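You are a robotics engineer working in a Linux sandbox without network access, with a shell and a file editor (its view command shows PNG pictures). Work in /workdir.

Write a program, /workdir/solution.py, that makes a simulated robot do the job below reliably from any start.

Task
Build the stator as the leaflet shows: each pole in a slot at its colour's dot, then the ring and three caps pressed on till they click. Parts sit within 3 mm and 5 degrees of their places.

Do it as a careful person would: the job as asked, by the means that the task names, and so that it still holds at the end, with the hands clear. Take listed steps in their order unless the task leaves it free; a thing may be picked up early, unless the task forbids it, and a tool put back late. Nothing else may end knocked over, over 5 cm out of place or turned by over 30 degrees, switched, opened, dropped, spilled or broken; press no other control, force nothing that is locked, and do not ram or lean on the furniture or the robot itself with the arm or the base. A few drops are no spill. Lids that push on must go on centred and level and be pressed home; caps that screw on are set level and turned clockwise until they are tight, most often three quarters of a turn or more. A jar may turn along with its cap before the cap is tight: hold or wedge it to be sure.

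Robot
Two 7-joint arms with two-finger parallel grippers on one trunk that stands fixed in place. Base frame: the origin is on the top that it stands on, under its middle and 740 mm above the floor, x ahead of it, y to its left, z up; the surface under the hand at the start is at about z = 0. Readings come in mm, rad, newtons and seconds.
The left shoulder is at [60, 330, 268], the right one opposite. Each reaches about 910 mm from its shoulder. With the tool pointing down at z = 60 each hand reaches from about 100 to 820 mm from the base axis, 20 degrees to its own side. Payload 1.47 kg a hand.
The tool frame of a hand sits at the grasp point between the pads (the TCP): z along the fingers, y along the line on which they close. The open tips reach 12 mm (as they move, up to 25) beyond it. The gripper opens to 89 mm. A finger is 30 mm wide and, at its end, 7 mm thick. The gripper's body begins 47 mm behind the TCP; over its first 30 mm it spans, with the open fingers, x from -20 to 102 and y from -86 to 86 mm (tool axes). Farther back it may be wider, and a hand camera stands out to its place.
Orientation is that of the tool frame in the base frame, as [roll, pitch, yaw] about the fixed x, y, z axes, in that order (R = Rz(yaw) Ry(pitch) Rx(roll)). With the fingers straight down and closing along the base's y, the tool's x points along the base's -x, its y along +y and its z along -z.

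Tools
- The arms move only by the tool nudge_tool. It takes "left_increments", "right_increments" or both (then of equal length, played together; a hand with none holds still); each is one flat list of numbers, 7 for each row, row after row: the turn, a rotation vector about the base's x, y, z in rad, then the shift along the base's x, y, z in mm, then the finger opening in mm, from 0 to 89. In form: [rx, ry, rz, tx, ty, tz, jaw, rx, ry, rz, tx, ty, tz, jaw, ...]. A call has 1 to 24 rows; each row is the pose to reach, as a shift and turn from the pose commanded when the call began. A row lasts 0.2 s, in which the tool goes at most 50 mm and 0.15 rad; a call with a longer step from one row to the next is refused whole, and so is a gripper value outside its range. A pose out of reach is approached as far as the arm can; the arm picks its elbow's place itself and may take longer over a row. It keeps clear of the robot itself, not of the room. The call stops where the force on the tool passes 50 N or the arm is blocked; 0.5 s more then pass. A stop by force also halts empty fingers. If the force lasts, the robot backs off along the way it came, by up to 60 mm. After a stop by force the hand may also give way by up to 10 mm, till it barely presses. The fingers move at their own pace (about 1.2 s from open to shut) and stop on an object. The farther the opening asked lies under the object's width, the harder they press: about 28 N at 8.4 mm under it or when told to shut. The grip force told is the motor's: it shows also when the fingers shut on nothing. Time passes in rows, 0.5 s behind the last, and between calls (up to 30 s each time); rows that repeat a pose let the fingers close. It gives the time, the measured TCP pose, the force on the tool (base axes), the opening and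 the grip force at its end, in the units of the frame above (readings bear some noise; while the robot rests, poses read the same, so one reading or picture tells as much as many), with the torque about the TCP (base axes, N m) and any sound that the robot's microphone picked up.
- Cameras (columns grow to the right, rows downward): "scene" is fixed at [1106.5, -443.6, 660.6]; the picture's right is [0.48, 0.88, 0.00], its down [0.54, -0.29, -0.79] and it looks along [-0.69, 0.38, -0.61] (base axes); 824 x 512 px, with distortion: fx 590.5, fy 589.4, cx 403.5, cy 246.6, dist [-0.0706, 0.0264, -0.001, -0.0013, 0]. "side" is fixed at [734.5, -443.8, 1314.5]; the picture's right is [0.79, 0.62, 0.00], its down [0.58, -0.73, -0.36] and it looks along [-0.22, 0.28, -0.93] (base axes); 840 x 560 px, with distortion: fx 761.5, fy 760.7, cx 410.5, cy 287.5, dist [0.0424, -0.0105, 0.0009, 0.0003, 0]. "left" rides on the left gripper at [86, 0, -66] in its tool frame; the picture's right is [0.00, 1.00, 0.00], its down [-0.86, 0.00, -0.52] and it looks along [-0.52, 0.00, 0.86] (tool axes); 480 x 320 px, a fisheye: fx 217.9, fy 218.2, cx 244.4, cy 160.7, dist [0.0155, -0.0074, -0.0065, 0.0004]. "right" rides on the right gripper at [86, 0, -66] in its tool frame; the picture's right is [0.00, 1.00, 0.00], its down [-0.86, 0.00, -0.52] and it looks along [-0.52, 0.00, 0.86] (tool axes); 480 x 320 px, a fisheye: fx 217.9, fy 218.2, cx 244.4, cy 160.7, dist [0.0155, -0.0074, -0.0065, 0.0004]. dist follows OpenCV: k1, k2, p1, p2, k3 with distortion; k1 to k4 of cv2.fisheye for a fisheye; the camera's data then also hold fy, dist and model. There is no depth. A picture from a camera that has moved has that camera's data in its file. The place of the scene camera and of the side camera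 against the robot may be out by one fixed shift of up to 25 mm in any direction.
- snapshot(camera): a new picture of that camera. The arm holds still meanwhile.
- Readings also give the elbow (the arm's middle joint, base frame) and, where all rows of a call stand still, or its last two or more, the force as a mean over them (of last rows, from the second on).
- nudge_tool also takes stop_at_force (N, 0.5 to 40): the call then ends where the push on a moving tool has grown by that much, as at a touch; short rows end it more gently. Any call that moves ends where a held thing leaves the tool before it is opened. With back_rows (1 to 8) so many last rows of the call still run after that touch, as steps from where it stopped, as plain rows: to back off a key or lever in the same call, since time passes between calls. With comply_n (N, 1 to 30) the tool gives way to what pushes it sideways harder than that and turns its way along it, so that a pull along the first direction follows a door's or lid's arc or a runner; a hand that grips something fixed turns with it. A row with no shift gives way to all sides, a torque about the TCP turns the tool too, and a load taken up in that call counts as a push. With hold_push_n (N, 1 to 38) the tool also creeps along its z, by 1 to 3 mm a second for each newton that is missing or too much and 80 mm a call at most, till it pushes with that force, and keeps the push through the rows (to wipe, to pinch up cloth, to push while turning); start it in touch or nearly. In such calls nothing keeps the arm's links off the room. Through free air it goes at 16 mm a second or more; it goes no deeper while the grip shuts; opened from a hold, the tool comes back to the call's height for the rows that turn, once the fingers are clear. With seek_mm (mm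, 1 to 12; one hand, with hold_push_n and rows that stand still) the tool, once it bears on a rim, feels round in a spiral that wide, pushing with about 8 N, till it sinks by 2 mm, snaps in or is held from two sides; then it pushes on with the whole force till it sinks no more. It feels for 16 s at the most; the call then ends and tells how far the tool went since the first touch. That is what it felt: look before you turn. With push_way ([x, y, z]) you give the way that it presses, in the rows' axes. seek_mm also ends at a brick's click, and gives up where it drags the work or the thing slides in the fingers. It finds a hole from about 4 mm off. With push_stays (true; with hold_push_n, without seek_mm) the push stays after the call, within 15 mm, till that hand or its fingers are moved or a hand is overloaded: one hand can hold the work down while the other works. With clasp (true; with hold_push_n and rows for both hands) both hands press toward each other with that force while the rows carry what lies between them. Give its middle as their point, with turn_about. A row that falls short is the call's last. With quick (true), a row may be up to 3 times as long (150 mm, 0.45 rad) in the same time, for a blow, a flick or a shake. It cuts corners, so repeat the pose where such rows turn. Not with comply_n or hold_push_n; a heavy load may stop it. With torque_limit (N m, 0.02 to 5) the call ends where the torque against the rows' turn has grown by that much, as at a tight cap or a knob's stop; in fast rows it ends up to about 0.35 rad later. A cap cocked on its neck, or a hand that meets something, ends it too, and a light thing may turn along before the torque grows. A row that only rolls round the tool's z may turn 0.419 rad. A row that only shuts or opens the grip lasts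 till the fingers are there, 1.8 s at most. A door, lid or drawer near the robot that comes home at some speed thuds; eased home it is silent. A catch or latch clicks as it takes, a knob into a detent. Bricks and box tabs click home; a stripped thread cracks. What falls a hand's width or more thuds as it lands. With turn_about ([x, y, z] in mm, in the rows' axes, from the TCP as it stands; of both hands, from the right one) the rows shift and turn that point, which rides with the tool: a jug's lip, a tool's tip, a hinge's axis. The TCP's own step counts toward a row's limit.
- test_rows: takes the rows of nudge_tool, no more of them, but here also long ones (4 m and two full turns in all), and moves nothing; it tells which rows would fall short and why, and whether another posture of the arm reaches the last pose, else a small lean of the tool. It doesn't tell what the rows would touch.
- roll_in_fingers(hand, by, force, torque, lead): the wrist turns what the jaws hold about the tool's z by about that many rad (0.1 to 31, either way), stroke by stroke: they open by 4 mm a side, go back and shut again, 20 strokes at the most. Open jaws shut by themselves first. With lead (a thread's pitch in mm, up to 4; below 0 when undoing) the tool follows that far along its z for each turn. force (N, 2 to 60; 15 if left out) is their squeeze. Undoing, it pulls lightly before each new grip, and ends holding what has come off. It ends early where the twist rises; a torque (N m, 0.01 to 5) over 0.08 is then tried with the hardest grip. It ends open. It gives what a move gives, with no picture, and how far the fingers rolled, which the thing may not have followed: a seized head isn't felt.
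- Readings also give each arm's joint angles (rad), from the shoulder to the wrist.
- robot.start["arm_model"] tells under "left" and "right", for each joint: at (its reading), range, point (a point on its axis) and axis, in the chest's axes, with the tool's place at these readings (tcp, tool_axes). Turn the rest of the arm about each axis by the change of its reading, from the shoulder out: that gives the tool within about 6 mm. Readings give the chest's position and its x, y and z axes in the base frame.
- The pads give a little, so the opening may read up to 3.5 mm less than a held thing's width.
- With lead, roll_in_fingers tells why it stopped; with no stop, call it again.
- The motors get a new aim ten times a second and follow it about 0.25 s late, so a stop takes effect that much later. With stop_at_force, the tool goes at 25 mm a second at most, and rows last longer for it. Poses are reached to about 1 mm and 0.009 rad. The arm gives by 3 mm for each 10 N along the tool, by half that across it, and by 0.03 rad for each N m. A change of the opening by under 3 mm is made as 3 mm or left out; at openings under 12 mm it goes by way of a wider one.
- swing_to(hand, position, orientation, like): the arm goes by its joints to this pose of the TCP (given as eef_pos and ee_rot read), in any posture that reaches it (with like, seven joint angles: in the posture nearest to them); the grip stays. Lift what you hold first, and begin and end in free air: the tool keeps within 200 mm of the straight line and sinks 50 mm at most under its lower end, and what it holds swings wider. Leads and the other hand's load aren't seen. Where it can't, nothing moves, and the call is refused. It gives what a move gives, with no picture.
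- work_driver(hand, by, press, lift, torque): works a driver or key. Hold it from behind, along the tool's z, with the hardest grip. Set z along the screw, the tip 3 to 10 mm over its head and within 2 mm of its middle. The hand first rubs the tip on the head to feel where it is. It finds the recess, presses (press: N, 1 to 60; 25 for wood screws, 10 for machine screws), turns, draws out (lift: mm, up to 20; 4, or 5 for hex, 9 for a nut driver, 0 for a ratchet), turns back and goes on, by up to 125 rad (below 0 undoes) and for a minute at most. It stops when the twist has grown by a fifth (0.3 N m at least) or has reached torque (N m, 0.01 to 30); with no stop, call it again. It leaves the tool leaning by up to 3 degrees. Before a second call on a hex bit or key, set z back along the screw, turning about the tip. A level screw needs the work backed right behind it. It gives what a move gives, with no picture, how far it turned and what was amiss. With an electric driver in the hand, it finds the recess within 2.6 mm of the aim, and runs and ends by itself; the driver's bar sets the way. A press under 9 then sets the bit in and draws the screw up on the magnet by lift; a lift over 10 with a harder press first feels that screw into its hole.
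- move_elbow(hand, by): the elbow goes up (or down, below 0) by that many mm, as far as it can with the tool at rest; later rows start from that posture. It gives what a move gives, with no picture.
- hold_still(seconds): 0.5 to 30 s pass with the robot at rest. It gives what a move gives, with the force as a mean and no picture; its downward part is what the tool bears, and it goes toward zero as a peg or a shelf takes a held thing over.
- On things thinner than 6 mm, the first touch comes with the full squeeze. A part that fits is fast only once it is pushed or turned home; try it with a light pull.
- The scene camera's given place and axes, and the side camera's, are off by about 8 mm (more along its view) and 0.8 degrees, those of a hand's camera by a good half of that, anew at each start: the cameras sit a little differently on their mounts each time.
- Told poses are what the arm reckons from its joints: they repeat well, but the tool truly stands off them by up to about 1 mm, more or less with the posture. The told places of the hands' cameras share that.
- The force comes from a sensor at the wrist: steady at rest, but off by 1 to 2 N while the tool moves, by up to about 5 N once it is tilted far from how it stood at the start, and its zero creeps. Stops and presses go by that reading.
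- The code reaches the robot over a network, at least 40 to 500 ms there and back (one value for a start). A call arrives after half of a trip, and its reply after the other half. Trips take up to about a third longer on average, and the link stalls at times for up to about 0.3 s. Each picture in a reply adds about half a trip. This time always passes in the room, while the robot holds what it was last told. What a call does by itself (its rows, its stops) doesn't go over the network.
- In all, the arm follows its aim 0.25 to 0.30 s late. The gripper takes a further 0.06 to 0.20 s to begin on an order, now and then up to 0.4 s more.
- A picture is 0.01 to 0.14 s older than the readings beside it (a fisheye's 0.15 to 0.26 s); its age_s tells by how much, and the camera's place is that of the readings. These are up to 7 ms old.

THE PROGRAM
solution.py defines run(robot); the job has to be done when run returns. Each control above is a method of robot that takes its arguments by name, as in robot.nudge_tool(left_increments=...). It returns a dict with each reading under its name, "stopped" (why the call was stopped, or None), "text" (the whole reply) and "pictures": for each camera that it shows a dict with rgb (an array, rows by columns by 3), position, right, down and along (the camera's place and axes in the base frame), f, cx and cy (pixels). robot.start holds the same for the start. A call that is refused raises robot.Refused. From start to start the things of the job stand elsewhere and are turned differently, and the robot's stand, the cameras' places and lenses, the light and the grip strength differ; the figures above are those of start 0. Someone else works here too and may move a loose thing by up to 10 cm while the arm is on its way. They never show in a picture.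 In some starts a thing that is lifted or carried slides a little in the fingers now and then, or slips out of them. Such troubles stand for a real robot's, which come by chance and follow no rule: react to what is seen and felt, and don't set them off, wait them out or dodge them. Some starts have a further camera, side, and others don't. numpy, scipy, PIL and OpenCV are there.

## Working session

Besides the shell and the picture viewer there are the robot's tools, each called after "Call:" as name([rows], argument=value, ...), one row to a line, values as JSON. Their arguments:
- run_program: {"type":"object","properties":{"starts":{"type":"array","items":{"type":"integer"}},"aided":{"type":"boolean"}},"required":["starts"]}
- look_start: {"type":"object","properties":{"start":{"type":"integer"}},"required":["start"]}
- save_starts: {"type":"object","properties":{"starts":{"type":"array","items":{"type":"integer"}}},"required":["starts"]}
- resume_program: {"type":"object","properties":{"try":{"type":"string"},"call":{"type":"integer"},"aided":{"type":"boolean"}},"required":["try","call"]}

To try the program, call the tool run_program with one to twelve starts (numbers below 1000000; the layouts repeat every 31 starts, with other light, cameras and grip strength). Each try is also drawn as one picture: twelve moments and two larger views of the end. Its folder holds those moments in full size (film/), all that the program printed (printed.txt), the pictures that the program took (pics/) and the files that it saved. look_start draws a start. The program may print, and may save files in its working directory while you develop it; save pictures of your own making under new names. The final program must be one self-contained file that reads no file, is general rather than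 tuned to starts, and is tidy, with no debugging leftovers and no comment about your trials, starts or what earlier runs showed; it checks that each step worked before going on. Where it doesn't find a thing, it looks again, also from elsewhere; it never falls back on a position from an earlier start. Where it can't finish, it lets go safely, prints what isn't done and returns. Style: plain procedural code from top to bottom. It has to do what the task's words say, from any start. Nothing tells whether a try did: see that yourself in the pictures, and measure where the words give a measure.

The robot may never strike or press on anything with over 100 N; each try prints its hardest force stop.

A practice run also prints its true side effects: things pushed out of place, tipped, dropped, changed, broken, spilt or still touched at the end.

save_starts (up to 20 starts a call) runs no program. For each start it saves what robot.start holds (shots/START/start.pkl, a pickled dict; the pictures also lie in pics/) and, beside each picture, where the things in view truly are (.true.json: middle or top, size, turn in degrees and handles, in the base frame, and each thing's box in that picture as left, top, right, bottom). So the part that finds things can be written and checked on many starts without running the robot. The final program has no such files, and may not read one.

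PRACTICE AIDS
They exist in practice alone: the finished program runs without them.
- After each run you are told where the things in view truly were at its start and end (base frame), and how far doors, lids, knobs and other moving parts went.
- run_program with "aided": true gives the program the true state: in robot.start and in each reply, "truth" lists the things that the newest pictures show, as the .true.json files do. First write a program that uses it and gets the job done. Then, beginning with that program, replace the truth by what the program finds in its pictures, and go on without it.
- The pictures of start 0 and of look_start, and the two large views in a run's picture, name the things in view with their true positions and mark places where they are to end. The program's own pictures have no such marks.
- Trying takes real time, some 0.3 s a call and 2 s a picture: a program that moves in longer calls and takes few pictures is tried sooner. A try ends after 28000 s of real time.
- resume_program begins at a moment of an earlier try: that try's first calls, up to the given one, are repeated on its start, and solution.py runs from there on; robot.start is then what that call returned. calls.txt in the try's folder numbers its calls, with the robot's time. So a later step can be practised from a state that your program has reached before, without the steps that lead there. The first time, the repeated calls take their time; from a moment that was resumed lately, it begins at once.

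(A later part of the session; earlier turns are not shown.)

View /workdir/view/a.png

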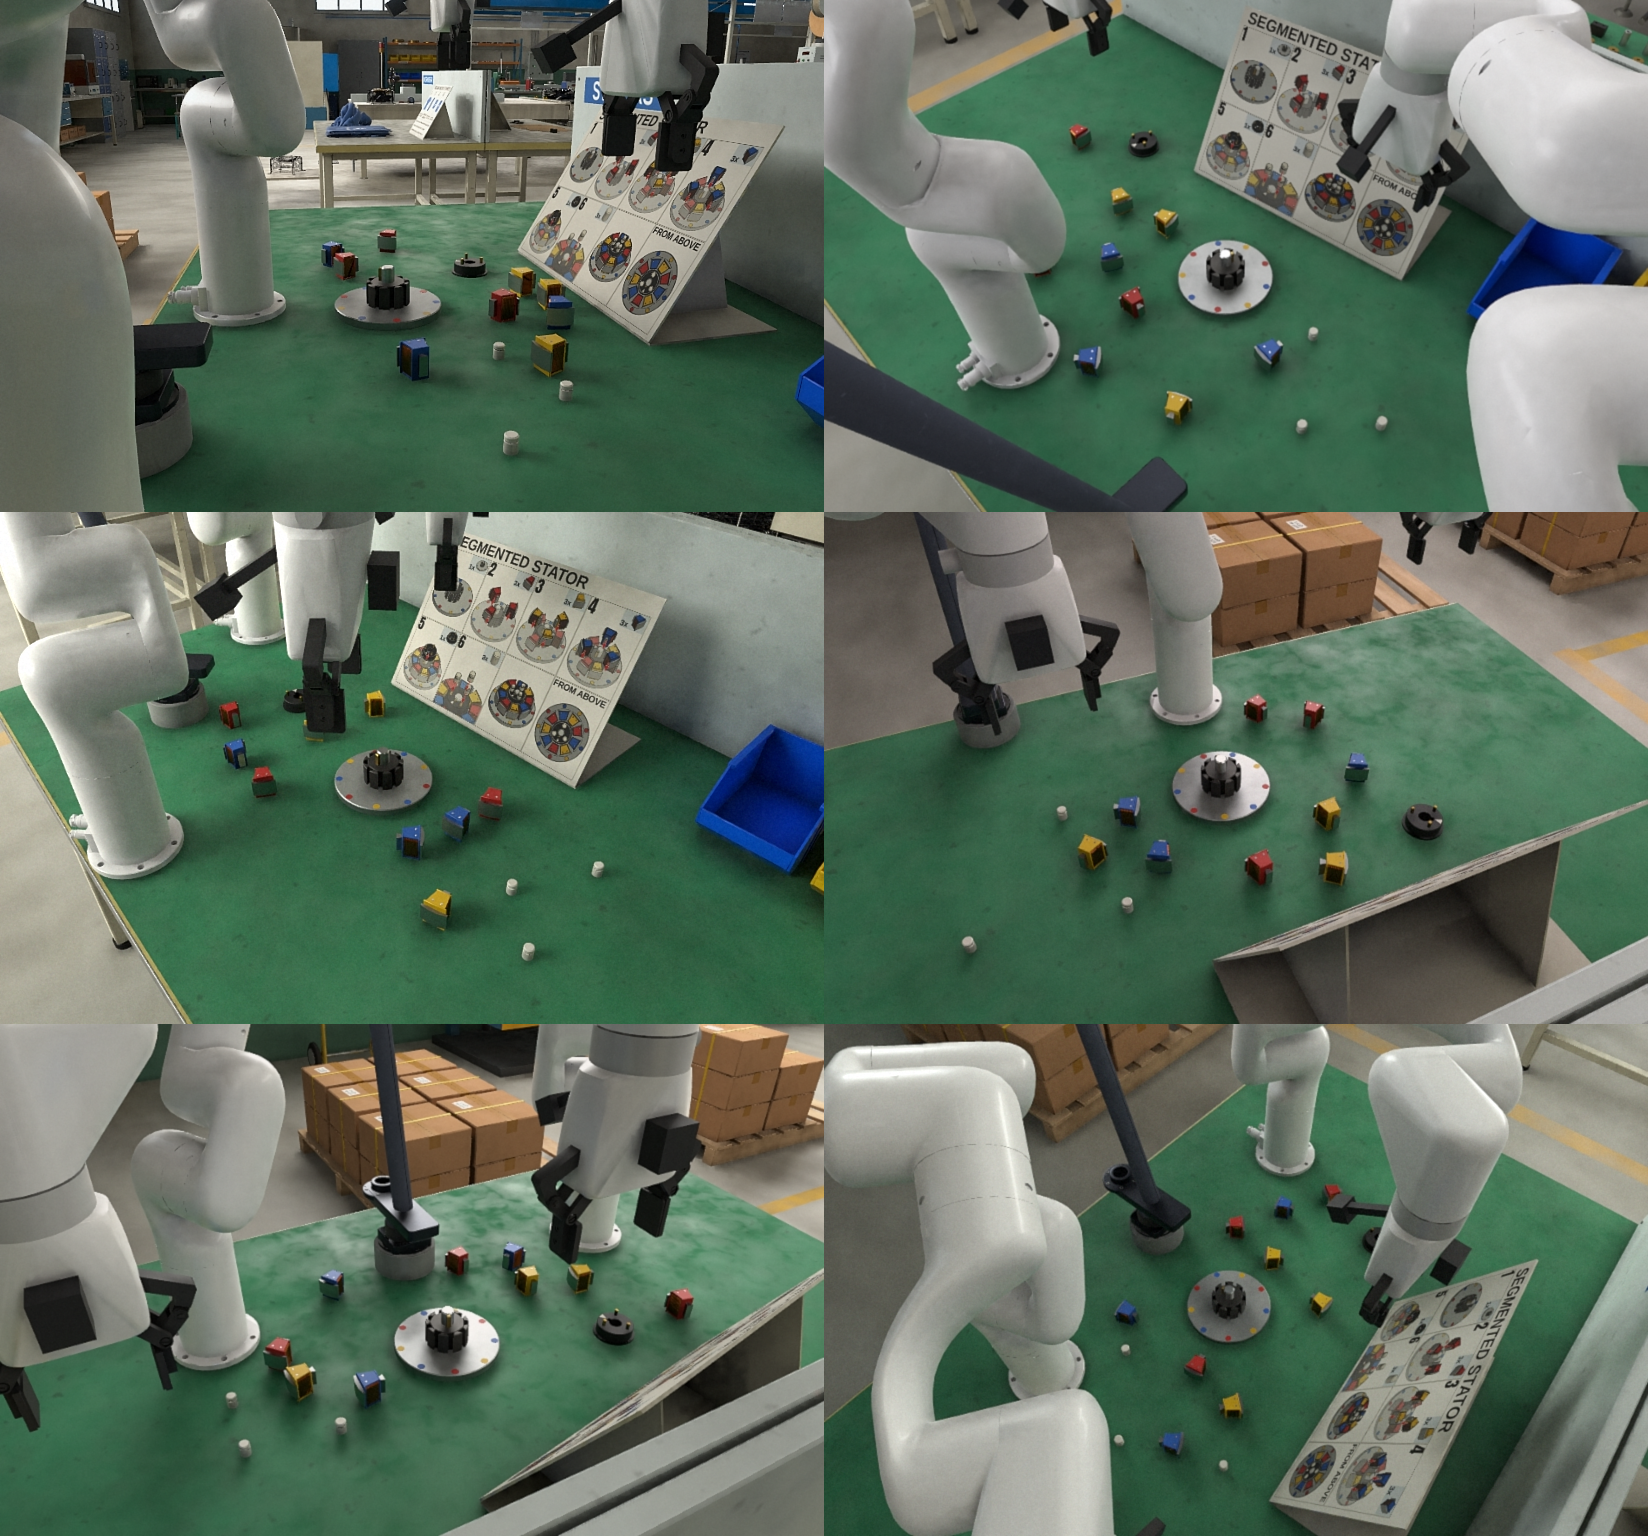

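View /workdir/view/b.png

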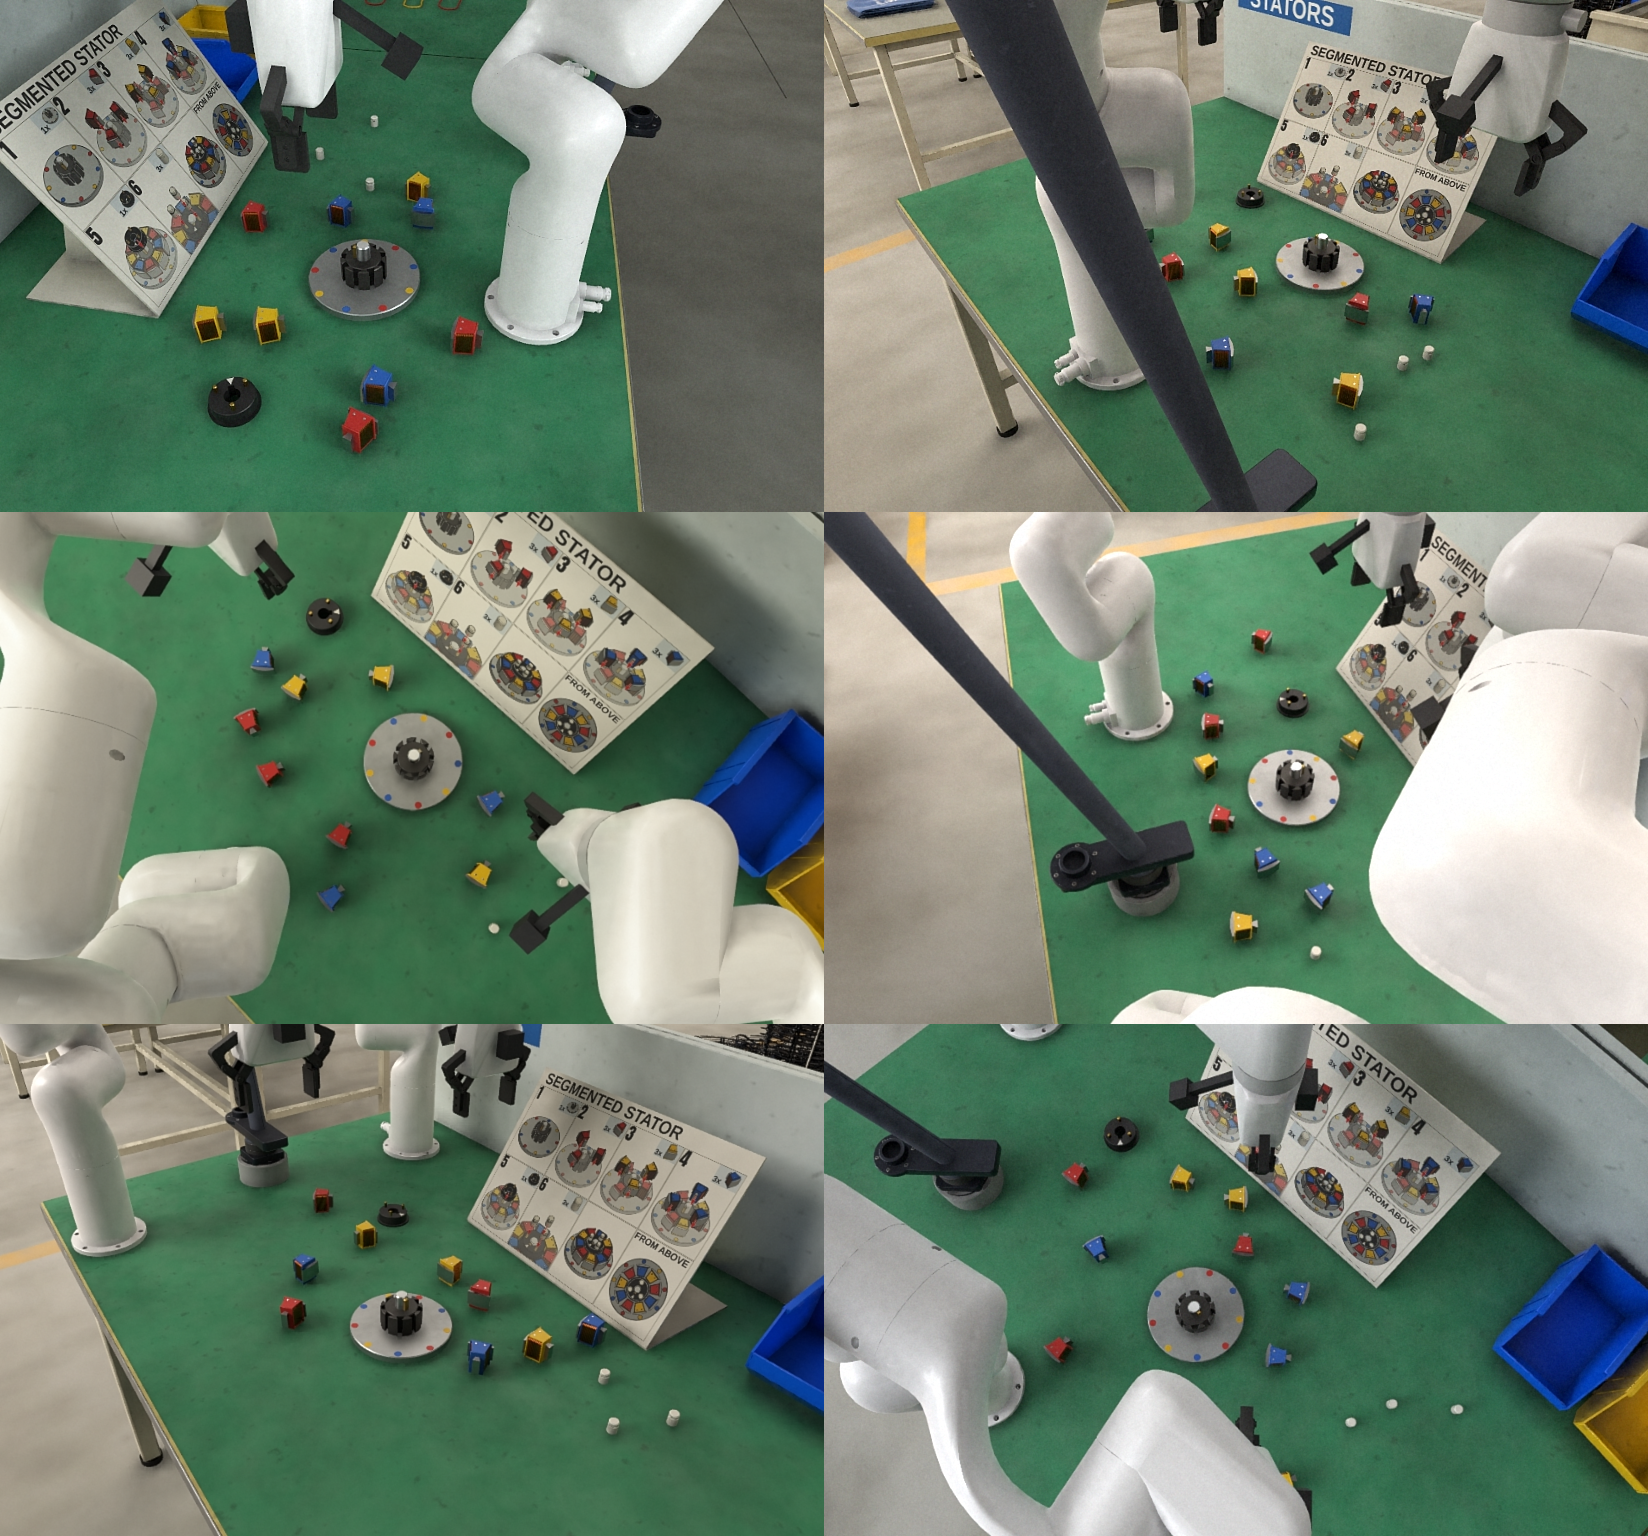

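```bash
cd /workdir; cat > dev/lib0.py <<'EOF'
import numpy as np, cv2, pickle, time
from scipy.spatial.transform import Rotation as Rot
LOG=[]
def Rof(r,h): return Rot.from_euler('xyz',r[h+'_ee_rot']).as_matrix()
def Pof(r,h): return np.array(r[h+'_eef_pos'],float)
def down(yaw,tilt=0.0):
    """tool pointing down; camera side (tool x) towards azimuth yaw; tilt>0 turns the camera's view towards the vertical"""
    x=np.array([np.cos(yaw),np.sin(yaw),0]); z=np.array([0,0,-1.0]); y=np.cross(z,x)
    return np.column_stack([x,y,z])@Rot.from_rotvec([0,tilt,0]).as_matrix()
class S: pass
def init(robot):
    S.robot=robot; S.r=robot.start
    S.jaw={h:float(min(89,robot.start[h+'_width'])) for h in('left','right')}
def move(h,p,R=None,jaw=None,turn=None,step=45,**kw):
    p0=Pof(S.r,h); R0=Rof(S.r,h)
    if R is None: R=R0
    if jaw is not None: S.jaw[h]=jaw
    rv=Rot.from_matrix(R@R0.T).as_rotvec(); d=np.array(p,float)-p0
    n=int(max(1,np.ceil(np.linalg.norm(d)/step),np.ceil(np.linalg.norm(rv)/0.14)))
    assert n<=24,n
    rows=[]
    for k in range(1,n+1): rows+=[*(rv*k/n),*(d*k/n),S.jaw[h]]
    S.r=S.robot.nudge_tool(**{h+'_increments':[float(v) for v in rows]},**kw)
    print('move',h,np.round(p,1),'->',S.r[h+'_eef_pos'],'rot err',np.round(Rot.from_matrix(R@Rof(S.r,h).T).as_rotvec(),4),'F',S.r[h+'_contact_force'],'w',S.r[h+'_width'],'q',S.r[h+'_joint angles'],'stop',S.r['stopped'],'t',S.r['clock'],list(S.r.get('pictures',{})))
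    return S.r
def snap(c,tag=''):
    r=S.robot.snapshot(camera=c)
    LOG.append((tag,c,r)); 
    return r
def dump():
    pickle.dump(LOG,open('log.pkl','wb'))
EOF
cat > dev/exp1.py <<'EOF'
def look(h,target,az,dist,tilt,tag):
    R=down(az,tilt)
    al=R@np.array([-0.5186,0,0.855])
    p=np.array(target,float)-al*dist-R@np.array([86,0,-66.])
    move(h,p,R)
    return snap(h,tag)
def run(robot):
    init(robot)
    print(robot.start.get('truth'))
    print([a for a in dir(robot) if not a.startswith('_')])
    h='right'
    move('left',[250,200,340])
    r=look(h,[472,46,30],np.pi,220,0.545,'carrier top')
    print(S.r['text']); print(r['text']); print(list(r))
    look(h,[472,46,40],np.pi,150,0.545,'carrier top near')
    look(h,[472,46,40],np.pi,150,0,'carrier')
    look(h,[472,46,40],np.pi+0.8,150,0,'carrier')
    look(h,[472,46,40],np.pi+1.6,150,0,'carrier')
    look(h,[472,46,30],np.pi+1.6,210,-0.4,'carrier')
    look(h,[472,46,30],np.pi,210,-0.4,'carrier')
    look(h,[400,-60,30],np.pi,250,0,'over')
    look(h,[322,-108,30],np.pi,135,0.545,'pole top')
    look(h,[322,-108,30],np.pi,135,0,'pole')
    look(h,[322,-108,30],np.pi+1.5,135,0,'pole')
    look(h,[322,-108,30],np.pi+3.0,135,0,'pole')
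    look(h,[322,-108,30],np.pi+1.5,135,0,'pole')
    look(h,[322,-108,30],np.pi,135,0,'pole')
    look(h,[322,-108,30],np.pi-1.5,135,0,'pole')
    look(h,[400,-60,30],np.pi,300,0,'over')
    look(h,[712,-17,10],np.pi,200,0,'cap')
    look(h,[712,-17,10],np.pi,125,0,'cap')
    look(h,[500,-200,30],np.pi,300,0,'over')
    h='left'
    look(h,[230,105,20],np.pi,300,0,'ring')
    look(h,[173,105,20],np.pi+1.5,200,0,'ring')
    look(h,[173,105,20],np.pi+1.5,135,0,'ring')
    look(h,[173,105,20],np.pi+1.5,135,0.545,'ring')
    look(h,[173,105,20],np.pi+3,135,0,'ring')
    dump()
EOF
cat dev/lib0.py dev/exp1.py > solution.py
```

```text
(no output)
```

Call:
run_program(starts=[0], aided=true)

```text
start 0: the program ran to its end; ended at 66 s after 49 calls; force stops 0; side effects: none; picture: runs/003_start0/film.png
truly, at the start (base frame, mm): stator carrier middle [472.0, 46.0, 32.0], turned -179.0 degrees; red stator pole middle [437.0, -137.0, 19.0], turned 58.0 degrees; yellow stator pole middle [658.0, -23.0, 19.0], turned -155.0 degrees; blue stator pole middle [322.0, -108.0, 19.0], turned -86.0 degrees; red stator pole middle [609.0, -94.0, 19.0], turned -106.0 degrees; yellow stator pole middle [231.0, 10.0, 19.0], turned 66.0 degrees; blue stator pole middle [526.0, -151.0, 19.0], turned -168.0 degrees; red stator pole middle [158.0, -120.0, 19.0], turned -99.0 degrees; yellow stator pole middle [434.0, -69.0, 19.0], turned -98.0 degrees; blue stator pole middle [589.0, 66.0, 19.0], turned 73.0 degrees; connection ring middle [173.0, 105.0, 14.0], turned 111.0 degrees; masking cap middle [712.0, -17.0, 9.0], turned -56.0 degrees; masking cap middle [828.0, -49.0, 9.0], turned 131.0 degrees; masking cap middle [635.0, 148.0, 9.0], turned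 7.0 degrees; stator leaflet middle [439.0, 328.0, 133.0], turned -4.0 degrees
truly, at the end (base frame, mm): stator carrier middle [472.0, 46.0, 32.0], turned -179.0 degrees; red stator pole middle [437.0, -137.0, 19.0], turned 58.0 degrees; yellow stator pole middle [658.0, -23.0, 19.0], turned -155.0 degrees; blue stator pole middle [322.0, -108.0, 19.0], turned -86.0 degrees; red stator pole middle [609.0, -94.0, 19.0], turned -106.0 degrees; yellow stator pole middle [231.0, 10.0, 19.0], turned 66.0 degrees; blue stator pole middle [526.0, -151.0, 19.0], turned -168.0 degrees; red stator pole middle [158.0, -120.0, 19.0], turned -99.0 degrees; yellow stator pole middle [434.0, -69.0, 19.0], turned -98.0 degrees; blue stator pole middle [589.0, 66.0, 19.0], turned 73.0 degrees; connection ring middle [173.0, 105.0, 14.0], turned 111.0 degrees; masking cap middle [712.0, -17.0, 9.0], turned -56.0 degrees; masking cap middle [828.0, -49.0, 9.0], turned 131.0 degrees; masking cap middle [635.0, 148.0, 9.0], turned 7.0 degrees; stator leaflet middle [439.0, 328.0, 133.0], turned -4.0 degrees
, 1.806, -2.944] stop None t 30.8 []
move right [ 306.2 -105.7   79.4] -> [321.2, -94.8, 77.2] rot err [ 0.008  -0.0023  1.3754] F [0.2, 0.3, -0.1] w 88.7 q [-0.744, 1.99, 1.855, 2.515, -1.597, 2.075, -3.061] stop None t 32.5 []
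move right [323.1 -92.1  79.4] -> [323.2, -91.7, 79.5] rot err [0.0005 0.0066 0.0004] F [0.0, 0.1, 0.0] w 88.7 q [-0.752, 1.922, 1.841, 2.513, -1.576, 2.012, -2.932] stop None t 34.0 []
move right [ 338.  -108.    79.4] -> [337.7, -108.4, 79.4] rot err [-0.0036  0.002   0.0004] F [0.1, 0.1, 0.0] w 88.7 q [-0.878, 1.688, 1.78, 2.513, -1.471, 1.784, -1.508] stop None t 37.6 []
move right [ 323.1 -123.9   79.4] -> [322.9, -123.3, 78.9] rot err [-0.0023  0.0034 -0.0014] F [0.1, 0.1, 0.0] w 88.7 q [-0.958, 1.63, 1.773, 2.585, -1.433, 1.726, -0.012] stop None t 41.1 []
move right [330.4 -60.  220.5] -> [330.9, -60.3, 221.1] rot err [-0.0016 -0.002   0.0016] F [0.2, -0.1, -0.5] w 88.7 q [-0.553, 1.543, 2.126, 2.224, -1.185, 1.981, -1.381] stop None t 44.6 []
move right [694.3 -17.  115. ] -> [693.7, -16.9, 114.7] rot err [ 0.0076 -0.004  -0.0016] F [0.3, 0.7, 0.0] w 88.7 q [0.103, 1.478, 1.754, 0.668, -1.662, 1.765, -2.37] stop None t 47.9 []
move right [733.2 -17.   50.9] -> [709.0, -17.8, 90.3] rot err [-0.0036  0.002  -0.0004] F [0.5, 0.5, 0.0] w 88.7 q [0.258, 1.489, 1.724, 0.382, -1.681, 1.7, -2.501] stop None t 49.4 []
move right [ 430.4 -200.   220.5] -> [430.3, -200.0, 219.3] rot err [0.0006 0.011  0.0026] F [0.1, 0.0, -0.1] w 88.7 q [-0.929, 1.62, 2.15, 2.197, -1.257, 2.059, -1.806] stop None t 52.5 []
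move left [160.4 105.  210.5] -> [160.0, 105.4, 210.6] rot err [-0.0056  0.003  -0.0006] F [-0.4, 0.1, 0.1] w 88.7 q [1.007, -0.82, 0.127, 2.749, 0.094, 1.215, -2.08] stop None t 54.9 []
move left [171.7  87.3 125. ] -> [172.5, 86.2, 124.9] rot err [ 0.0005  0.0066 -0.0026] F [0.2, -0.4, 0.1] w 88.7 q [0.665, -0.644, 0.518, 2.864, 0.386, 0.89, -0.794] stop None t 58.4 []
move left [174.1 120.9  69.4] -> [173.9, 121.4, 70.0] rot err [ 0.      0.0006 -0.0006] F [-0.1, 0.5, -0.6] w 88.7 q [0.686, -0.579, 0.51, 3.026, 0.436, 0.682, -0.864] stop None t 60.0 []
move left [175.8 144.2  54. ] -> [174.3, 127.4, 65.8] rot err [-3.969e-01  2.970e-02 -1.000e-04] F [-0.2, -0.1, 0.0] w 88.7 q [0.787, -0.667, 0.375, 3.142, 0.578, 0.578, -1.019] stop None t 61.7 []
move left [157.2 107.3  69.4] -> [157.2, 107.7, 68.8] rot err [0.0051 0.0033 0.0014] F [0.2, -0.1, -0.3] w 88.7 q [0.543, -0.637, 0.794, 2.995, 0.679, 0.742, 0.553] stop None t 65.2 []
```

```bash
cd /workdir; ls runs/003_start0 runs/003_start0/pics | head -60; cut -c1-260 runs/003_start0/printed.txt | head -62; head -5 runs/003_start0/calls.txt
```

```text
runs/003_start0:
calls.txt
film
film.png
log.pkl
pics
printed.txt
solution.py

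runs/003_start0/pics:
000_left.json
000_left.png
000_right.json
000_right.png
000_scene.json
000_scene.png
000_side.json
000_side.png
004_right.json
004_right.png
006_right.json
006_right.png
008_right.json
008_right.png
011_right.json
011_right.png
013_right.json
013_right.png
015_right.json
015_right.png
018_right.json
018_right.png
020_right.json
020_right.png
022_right.json
022_right.png
025_right.json
025_right.png
027_right.json
027_right.png
030_right.json
030_right.png
032_right.json
032_right.png
035_right.json
035_right.png
037_right.json
037_right.png
040_right.json
040_right.png
042_right.json
042_right.png
044_right.json
044_right.png
047_right.json
047_right.png
050_left.json
050_left.png
052_left.json
052_left.png
[{'name': 'stator carrier', 'centre': [472.0, 46.0, 32.0], 'size': [148.0, 148.0, 64.0], 'yaw': -179.0, 'tilt': 0, 'foot_top_z': [0.0, 64.0]}, {'name': 'red stator pole', 'centre': [437.0, -137.0, 19.0], 'size': [37.0, 35.0, 38.0], 'yaw': 58.0, 'tilt': 0, 'foo
['Refused', 'start']
move left [250 200 340] -> [256.3, 195.3, 339.2] rot err [-0.002  0.005 -0.   ] F [0.2, 0.1, -0.3] w 88.7 q [0.866, -0.843, -0.154, 2.386, -0.12, 1.59, -2.382] stop stopped in row 4 (left hand): the arm was blocked (upper arm on something outside); the command
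move right [511.3  46.  149. ] -> [511.2, 46.7, 148.5] rot err [-0.0014 -0.001  -0.0008] F [0.5, 0.6, -0.4] w 88.7 q [0.75, 1.012, -0.443, 0.791, 0.611, 1.894, -2.691] stop None t 5.6 []
clock: 5.6
left_eef_pos: [256.2, 195.3, 339.3]
left_ee_rot: [3.142, 0.007, 3.14]
left_contact_force: [0.2, -0.1, -0.2]
left_torque: [0.01, 0.05, -0.01]
left_width: 88.7
left_finger_force: 0.0
left_joint angles: [0.867, -0.845, -0.155, 2.388, -0.12, 1.588, -2.382]
left_elbow: [-53.0, 476.0, 500.9]
right_eef_pos: [511.2, 46.7, 148.5]
right_ee_rot: [3.14, -0.546, -3.14]
right_contact_force: [0.5, 0.6, -0.4]
right_torque: [-0.09, 0.09, 0.06]
right_width: 88.7
right_finger_force: 0.1
right_joint angles: [0.75, 1.012, -0.443, 0.791, 0.611, 1.894, -2.691]
right_elbow: [275.8, -160.0, 383.0]
right joints allow a turn about the tool's z of: [5.76, -0.349]
chest position: [0.1, -0.1, 268.0]
chest axes: [[1.0, 0.0, 0.0], [0.0, 1.0, 0.0], [0.0, 0.0, 1.0]]
hardest press of base, trunk or arm so far: 37 N
stops so far: 1
taken
['stopped', 'text', 'taken', 'truth', 'pictures']
move right [511.3  46.   89. ] -> [511.0, 45.8, 89.8] rot err [-0.0014 -0.001  -0.0008] F [0.4, 1.0, -0.4] w 88.7 q [0.792, 1.051, -0.478, 0.908, 0.642, 1.77, -2.752] stop None t 7.5 []
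move right [480.2  46.  102.2] -> [481.0, 45.5, 102.1] rot err [-0.0016 -0.002   0.0056] F [0.4, 0.1, 0.5] w 88.7 q [1.344, 0.574, -0.719, 1.794, 0.459, 0.946, -2.707] stop None t 9.5 []
move right [477.7  51.9 102.2] -> [477.2, 52.3, 102.3] rot err [ 0.001   0.0054 -0.0026] F [0.2, 0.3, 0.1] w 88.7 q [0.433, 0.48, 0.353, 1.806, -0.213, 0.888, -3.06] stop None t 12.2 []
move right [471.8  54.2 102.2] -> [472.8, 54.6, 101.1] rot err [-0.0019  0.0018  0.2194] F [0.3, 0.3, -0.1] w 88.7 q [-0.257, 1.428, 1.656, 1.714, -1.419, 1.634, -3.054] stop None t 15.3 []
move right [473.9 -19.3 125.7] -> [472.0, 50.1, 103.1] rot err [ 0.3744 -0.0304  0.1983] F [0.2, -0.1, -0.3] w 88.7 q [-0.258, 1.618, 1.808, 1.744, -1.576, 1.787, -3.063] stop None t 16.8 []
move right [406.7  46.  125.7] -> [407.9, 44.9, 126.0] rot err [0.0033 0.002  0.003 ] F [-0.1, 0.1, 0.3] w 88.7 q [-0.309, 1.557, 1.808, 2.171, -1.822, 1.868, -1.356] stop None t 21.1 []
move right [356.4 -60.  177.8] -> [356.1, -60.4, 177.7] rot err [-0.0106  0.007   0.0036] F [0.3, 0.4, 0.1] w 88.7 q [-0.562, 1.681, 2.058, 2.251, -1.347, 2.007, -1.429] stop None t 23.0 []
move right [ 361.3 -108.    64. ] -> [361.6, -108.3, 63.9] rot err [ 0.0073 -0.008  -0.0081] F [0.5, 0.9, -0.5] w 88.7 q [-0.723, 1.742, 1.696, 2.025, -1.115, 1.89, -1.724] stop None t 25.1 []
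move right [ 338.  -108.    79.4] -> [338.3, -107.6, 80.1] rot err [-0.0046  0.002   0.0006] F [-0.3, 0.5, 0.1] w 88.7 q [-0.883, 1.655, 1.773, 2.513, -1.457, 1.752, -1.511] stop None t 27.2 []
move right [323.1 -92.1  79.4] -> [322.7, -91.6, 78.9] rot err [ 0.0019 -0.0017 -0.0026] F [-0.1, 0.2, -0.2] w 88.7 q [-0.808, 1.707, 1.784, 2.51, -1.477, 1.806, -2.944] stop None t 30.8 []
move right [ 306.2 -105.7   79.4] -> [321.2, -94.8, 77.2] rot err [ 0.008  -0.0023  1.3754] F [0.2, 0.3, -0.1] w 88.7 q [-0.744, 1.99, 1.855, 2.515, -1.597, 2.075, -3.061] stop None t 32.5 []
move right [323.1 -92.1  79.4] -> [323.2, -91.7, 79.5] rot err [0.0005 0.0066 0.0004] F [0.0, 0.1, 0.0] w 88.7 q [-0.752, 1.922, 1.841, 2.513, -1.576, 2.012, -2.932] stop None t 34.0 []
move right [ 338.  -108.    79.4] -> [337.7, -108.4, 79.4] rot err [-0.0036  0.002   0.0004] F [0.1, 0.1, 0.0] w 88.7 q [-0.878, 1.688, 1.78, 2.513, -1.471, 1.784, -1.508] stop None t 37.6 []
move right [ 323.1 -123.9   79.4] -> [322.9, -123.3, 78.9] rot err [-0.0023  0.0034 -0.0014] F [0.1, 0.1, 0.0] w 88.7 q [-0.958, 1.63, 1.773, 2.585, -1.433, 1.726, -0.012] stop None t 41.1 []
move right [330.4 -60.  220.5] -> [330.9, -60.3, 221.1] rot err [-0.0016 -0.002   0.0016] F [0.2, -0.1, -0.5] w 88.7 q [-0.553, 1.543, 2.126, 2.224, -1.185, 1.981, -1.381] stop None t 44.6 []
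move right [694.3 -17.  115. ] -> [693.7, -16.9, 114.7] rot err [ 0.0076 -0.004  -0.0016] F [0.3, 0.7, 0.0] w 88.7 q [0.103, 1.478, 1.754, 0.668, -1.662, 1.765, -2.37] stop None t 47.9 []
move right [733.2 -17.   50.9] -> [709.0, -17.8, 90.3] rot err [-0.0036  0.002  -0.0004] F [0.5, 0.5, 0.0] w 88.7 q [0.258, 1.489, 1.724, 0.382, -1.681, 1.7, -2.501] stop None t 49.4 []
move right [ 430.4 -200.   220.5] -> [430.3, -200.0, 219.3] rot err [0.0006 0.011  0.0026] F [0.1, 0.0, -0.1] w 88.7 q [-0.929, 1.62, 2.15, 2.197, -1.257, 2.059, -1.806] stop None t 52.5 []
move left [160.4 105.  210.5] -> [160.0, 105.4, 210.6] rot err [-0.0056  0.003  -0.0006] F [-0.4, 0.1, 0.1] w 88.7 q [1.007, -0.82, 0.127, 2.749, 0.094, 1.215, -2.08] stop None t 54.9 []
move left [171.7  87.3 125. ] -> [172.5, 86.2, 124.9] rot err [ 0.0005  0.0066 -0.0026] F [0.2, -0.4, 0.1] w 88.7 q [0.665, -0.644, 0.518, 2.864, 0.386, 0.89, -0.794] stop None t 58.4 []
move left [174.1 120.9  69.4] -> [173.9, 121.4, 70.0] rot err [ 0.      0.0006 -0.0006] F [-0.1, 0.5, -0.6] w 88.7 q [0.686, -0.579, 0.51, 3.026, 0.436, 0.682, -0.864] stop None t 60.0 []
move left [175.8 144.2  54. ] -> [174.3, 127.4, 65.8] rot err [-3.969e-01  2.970e-02 -1.000e-04] F [-0.2, -0.1, 0.0] w 88.7 q [0.787, -0.667, 0.375, 3.142, 0.578, 0.578, -1.019] stop None t 61.7 []
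move left [157.2 107.3  69.4] -> [157.2, 107.7, 68.8] rot err [0.0051 0.0033 0.0014] F [0.2, -0.1, -0.3] w 88.7 q [0.543, -0.637, 0.794, 2.995, 0.679, 0.742, 0.553] stop None t 65.2 []
1 2.7 s nudge_tool
2 5.6 s nudge_tool
3 5.9 s snapshot
4 7.5 s nudge_tool
5 7.8 s snapshot
```

```bash
cd /workdir; grep -m1 'stopped in' runs/003_start0/printed.txt; cat > dev/sheet.py <<'EOF'
import cv2,numpy as np
def sheet(ims,path,cols=3,labels=None):
    h=max(i.shape[0] for i in ims); w=max(i.shape[1] for i in ims)
    rows=(len(ims)+cols-1)//cols
    out=np.zeros((rows*h,cols*w,3),np.uint8)
    for k,im in enumerate(ims):
        if im.ndim==2: im=np.dstack([im]*3)
        y,x=k//cols*h,k%cols*w
        out[y:y+im.shape[0],x:x+im.shape[1]]=im
        if labels: cv2.putText(out,str(labels[k]),(x+4,y+14),0,0.45,(255,255,0),1,cv2.LINE_AA)
    cv2.imwrite(path,out[...,::-1])
def crop(im,c,r,z=4):
    M=np.array([[z,0,z*(r-c[0])],[0,z,z*(r-c[1])]],float)
    return cv2.warpAffine(im,M,(int(2*r*z),int(2*r*z)),flags=cv2.INTER_CUBIC)
EOF
python3 -c "
import pickle,sys;sys.path.insert(0,'dev')
from sheet import *
L=pickle.load(open('runs/003_start0/log.pkl','rb'))
print(L[0][2]['taken'], L[0][2]['truth'][:2])
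ims=[r['pictures'][c]['rgb'] for t,c,r in L]
sheet(ims[:15],'view/a.png',3,[f'{i} {L[i][0]}' for i in range(15)])
sheet(ims[15:],'view/b.png',3,[f'{i} {L[i][0]}' for i in range(15,len(L))])
"
```

```text
move left [250 200 340] -> [256.3, 195.3, 339.2] rot err [-0.002  0.005 -0.   ] F [0.2, 0.1, -0.3] w 88.7 q [0.866, -0.843, -0.154, 2.386, -0.12, 1.59, -2.382] stop stopped in row 4 (left hand): the arm was blocked (upper arm on something outside); the commanded pose is now the measured one t 2.7 []
 [{'name': 'stator carrier', 'centre': [472.0, 46.0, 32.0], 'size': [148.0, 148.0, 64.0], 'yaw': -179.0, 'tilt': 0, 'foot_top_z': [0.0, 64.0]}, {'name': 'red stator pole', 'centre': [437.0, -137.0, 19.0], 'size': [37.0, 35.0, 38.0], 'yaw': 58.0, 'tilt': 0, 'foot_top_z': [0.0, 38.0]}]
```

View /workdir/view/a.png

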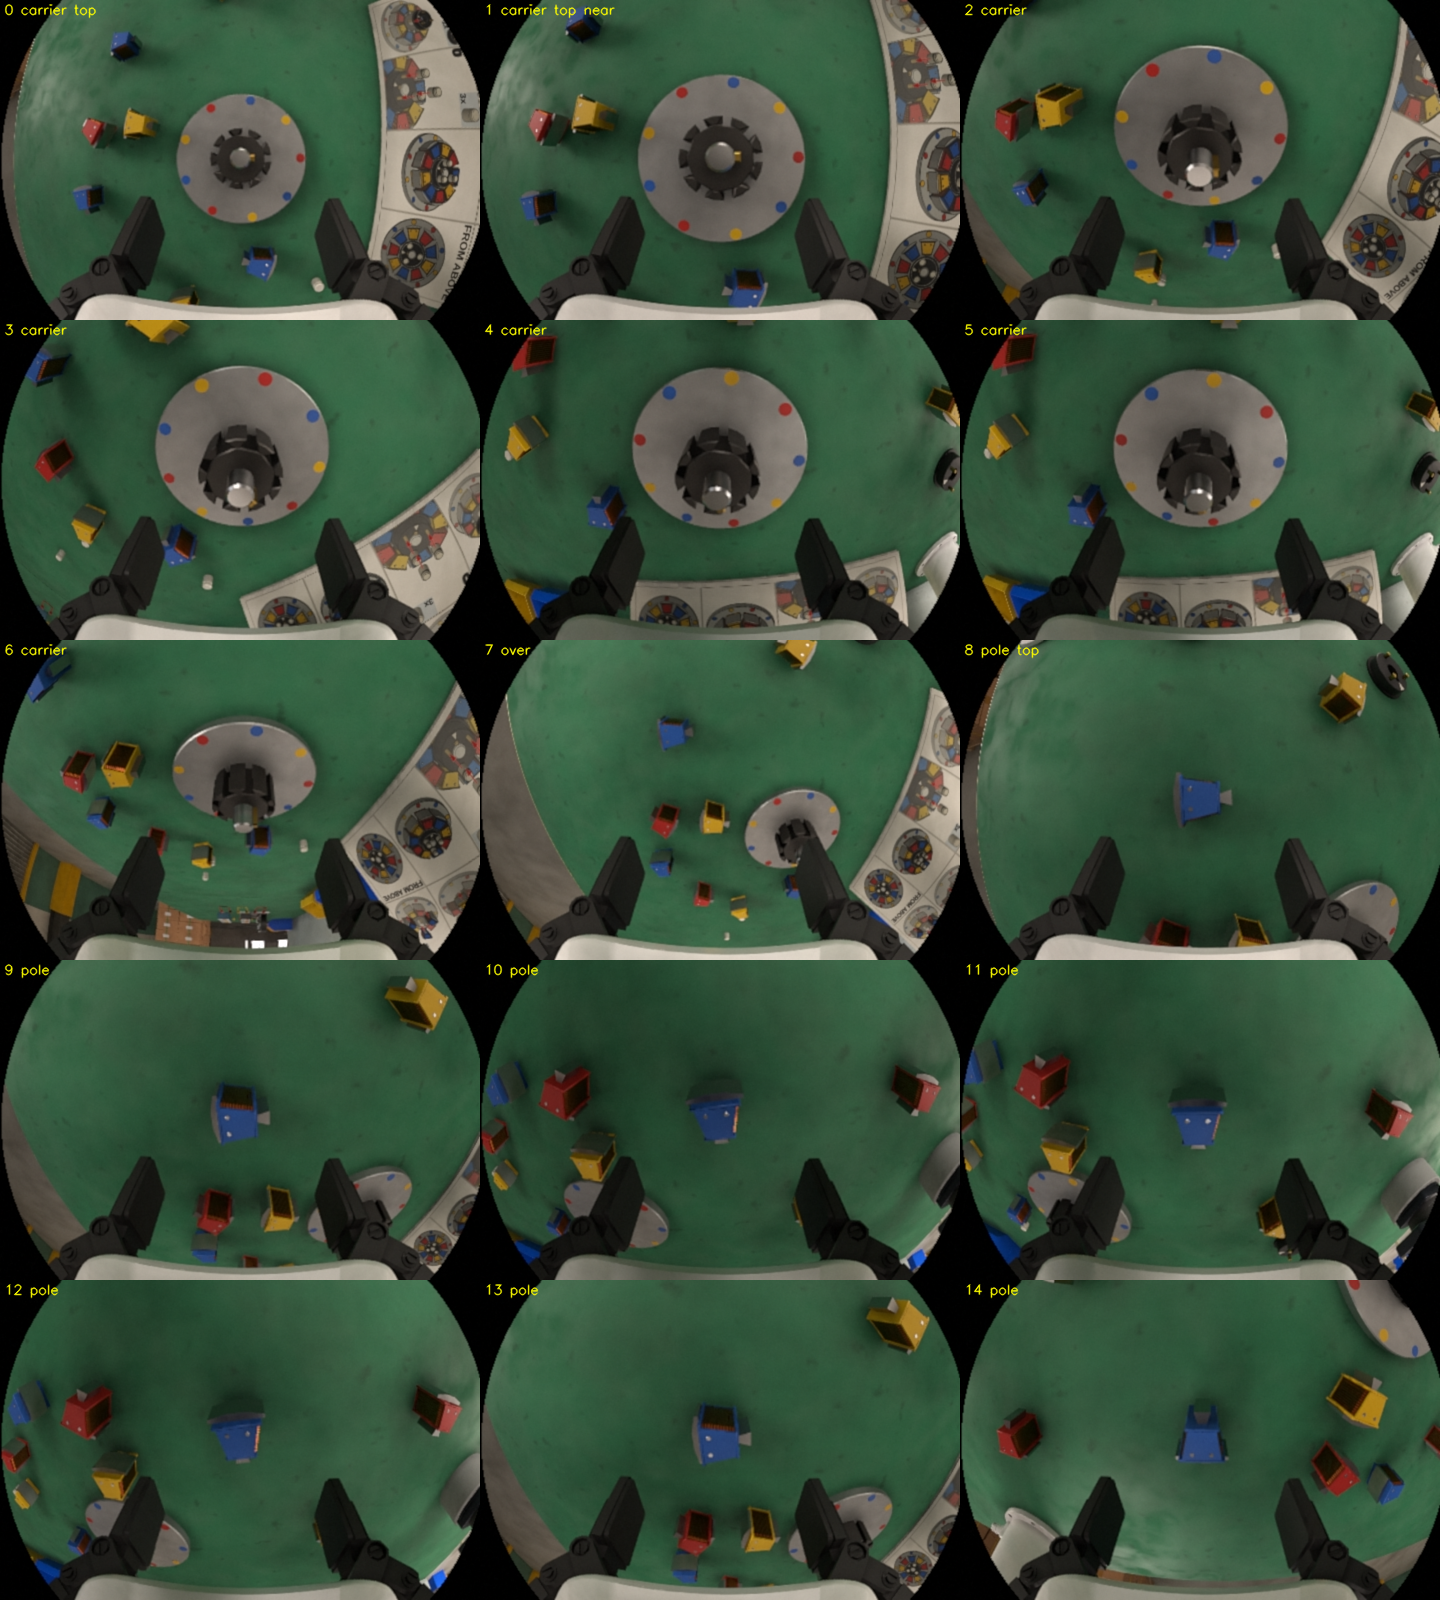

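View /workdir/view/b.png

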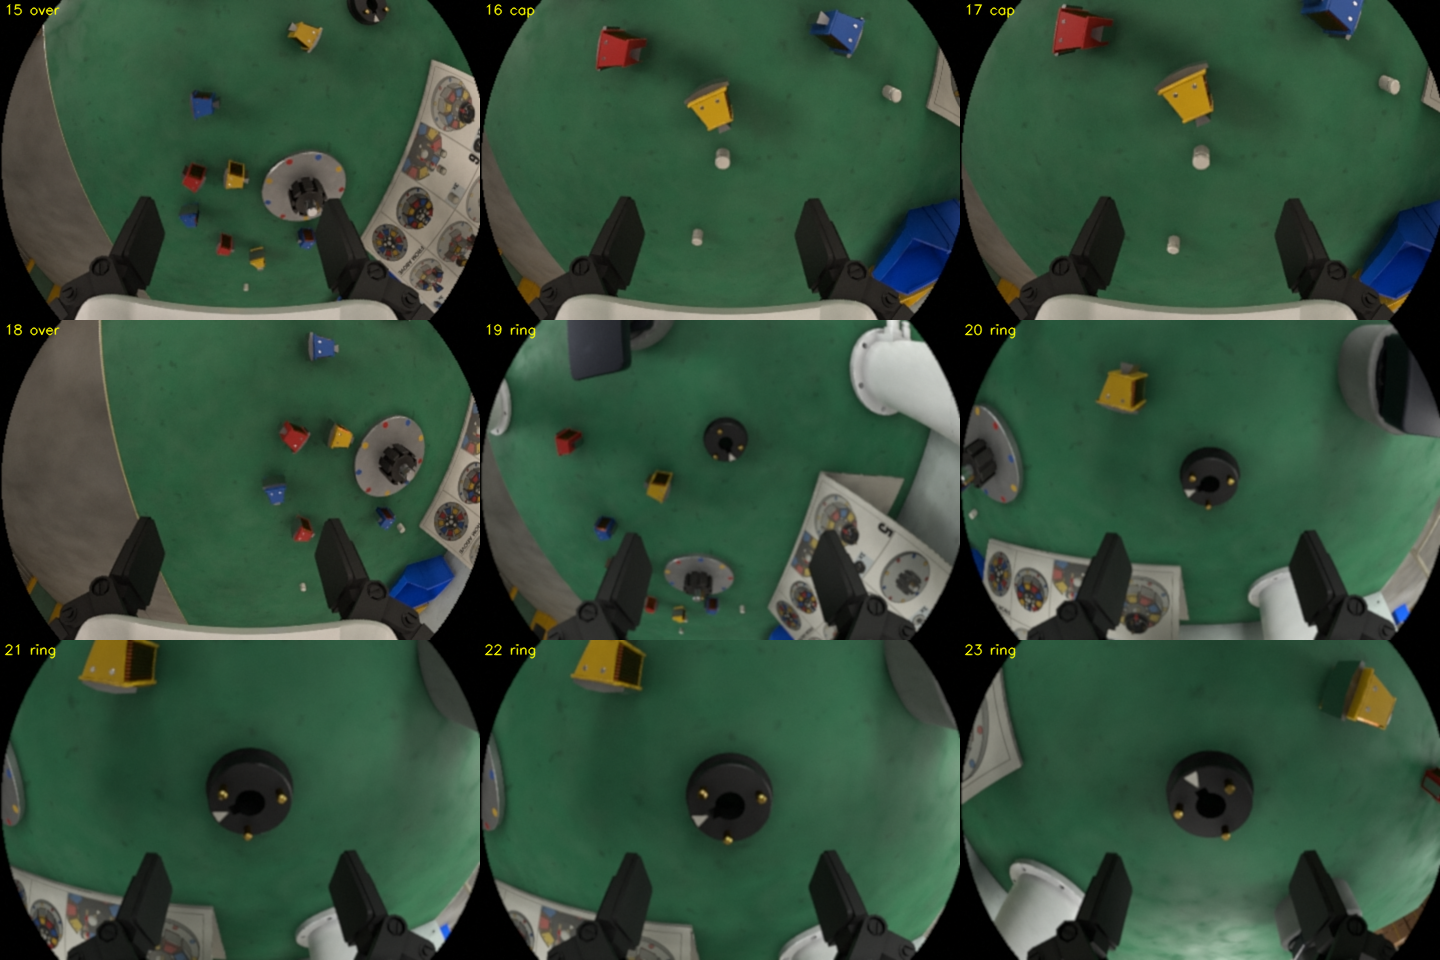

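```bash
cd /workdir; python3 -c "
import pickle,sys;sys.path.insert(0,'dev')
from sheet import *
L=pickle.load(open('runs/003_start0/log.pkl','rb'))
ims=[r['pictures'][c]['rgb'] for t,c,r in L]
g=lambda im:(255*(im/255.)**0.6).astype(np.uint8)
sheet([crop(g(ims[i]),c,50,5) for i,c in [(1,(241,157)),(2,(241,150)),(3,(240,150)),(4,(240,150)),(8,(241,158)),(9,(240,152)),(11,(237,157)),(14,(242,152)),(23,(250,155))]],'view/a.png',3)
"
```

```text
(no output)
```

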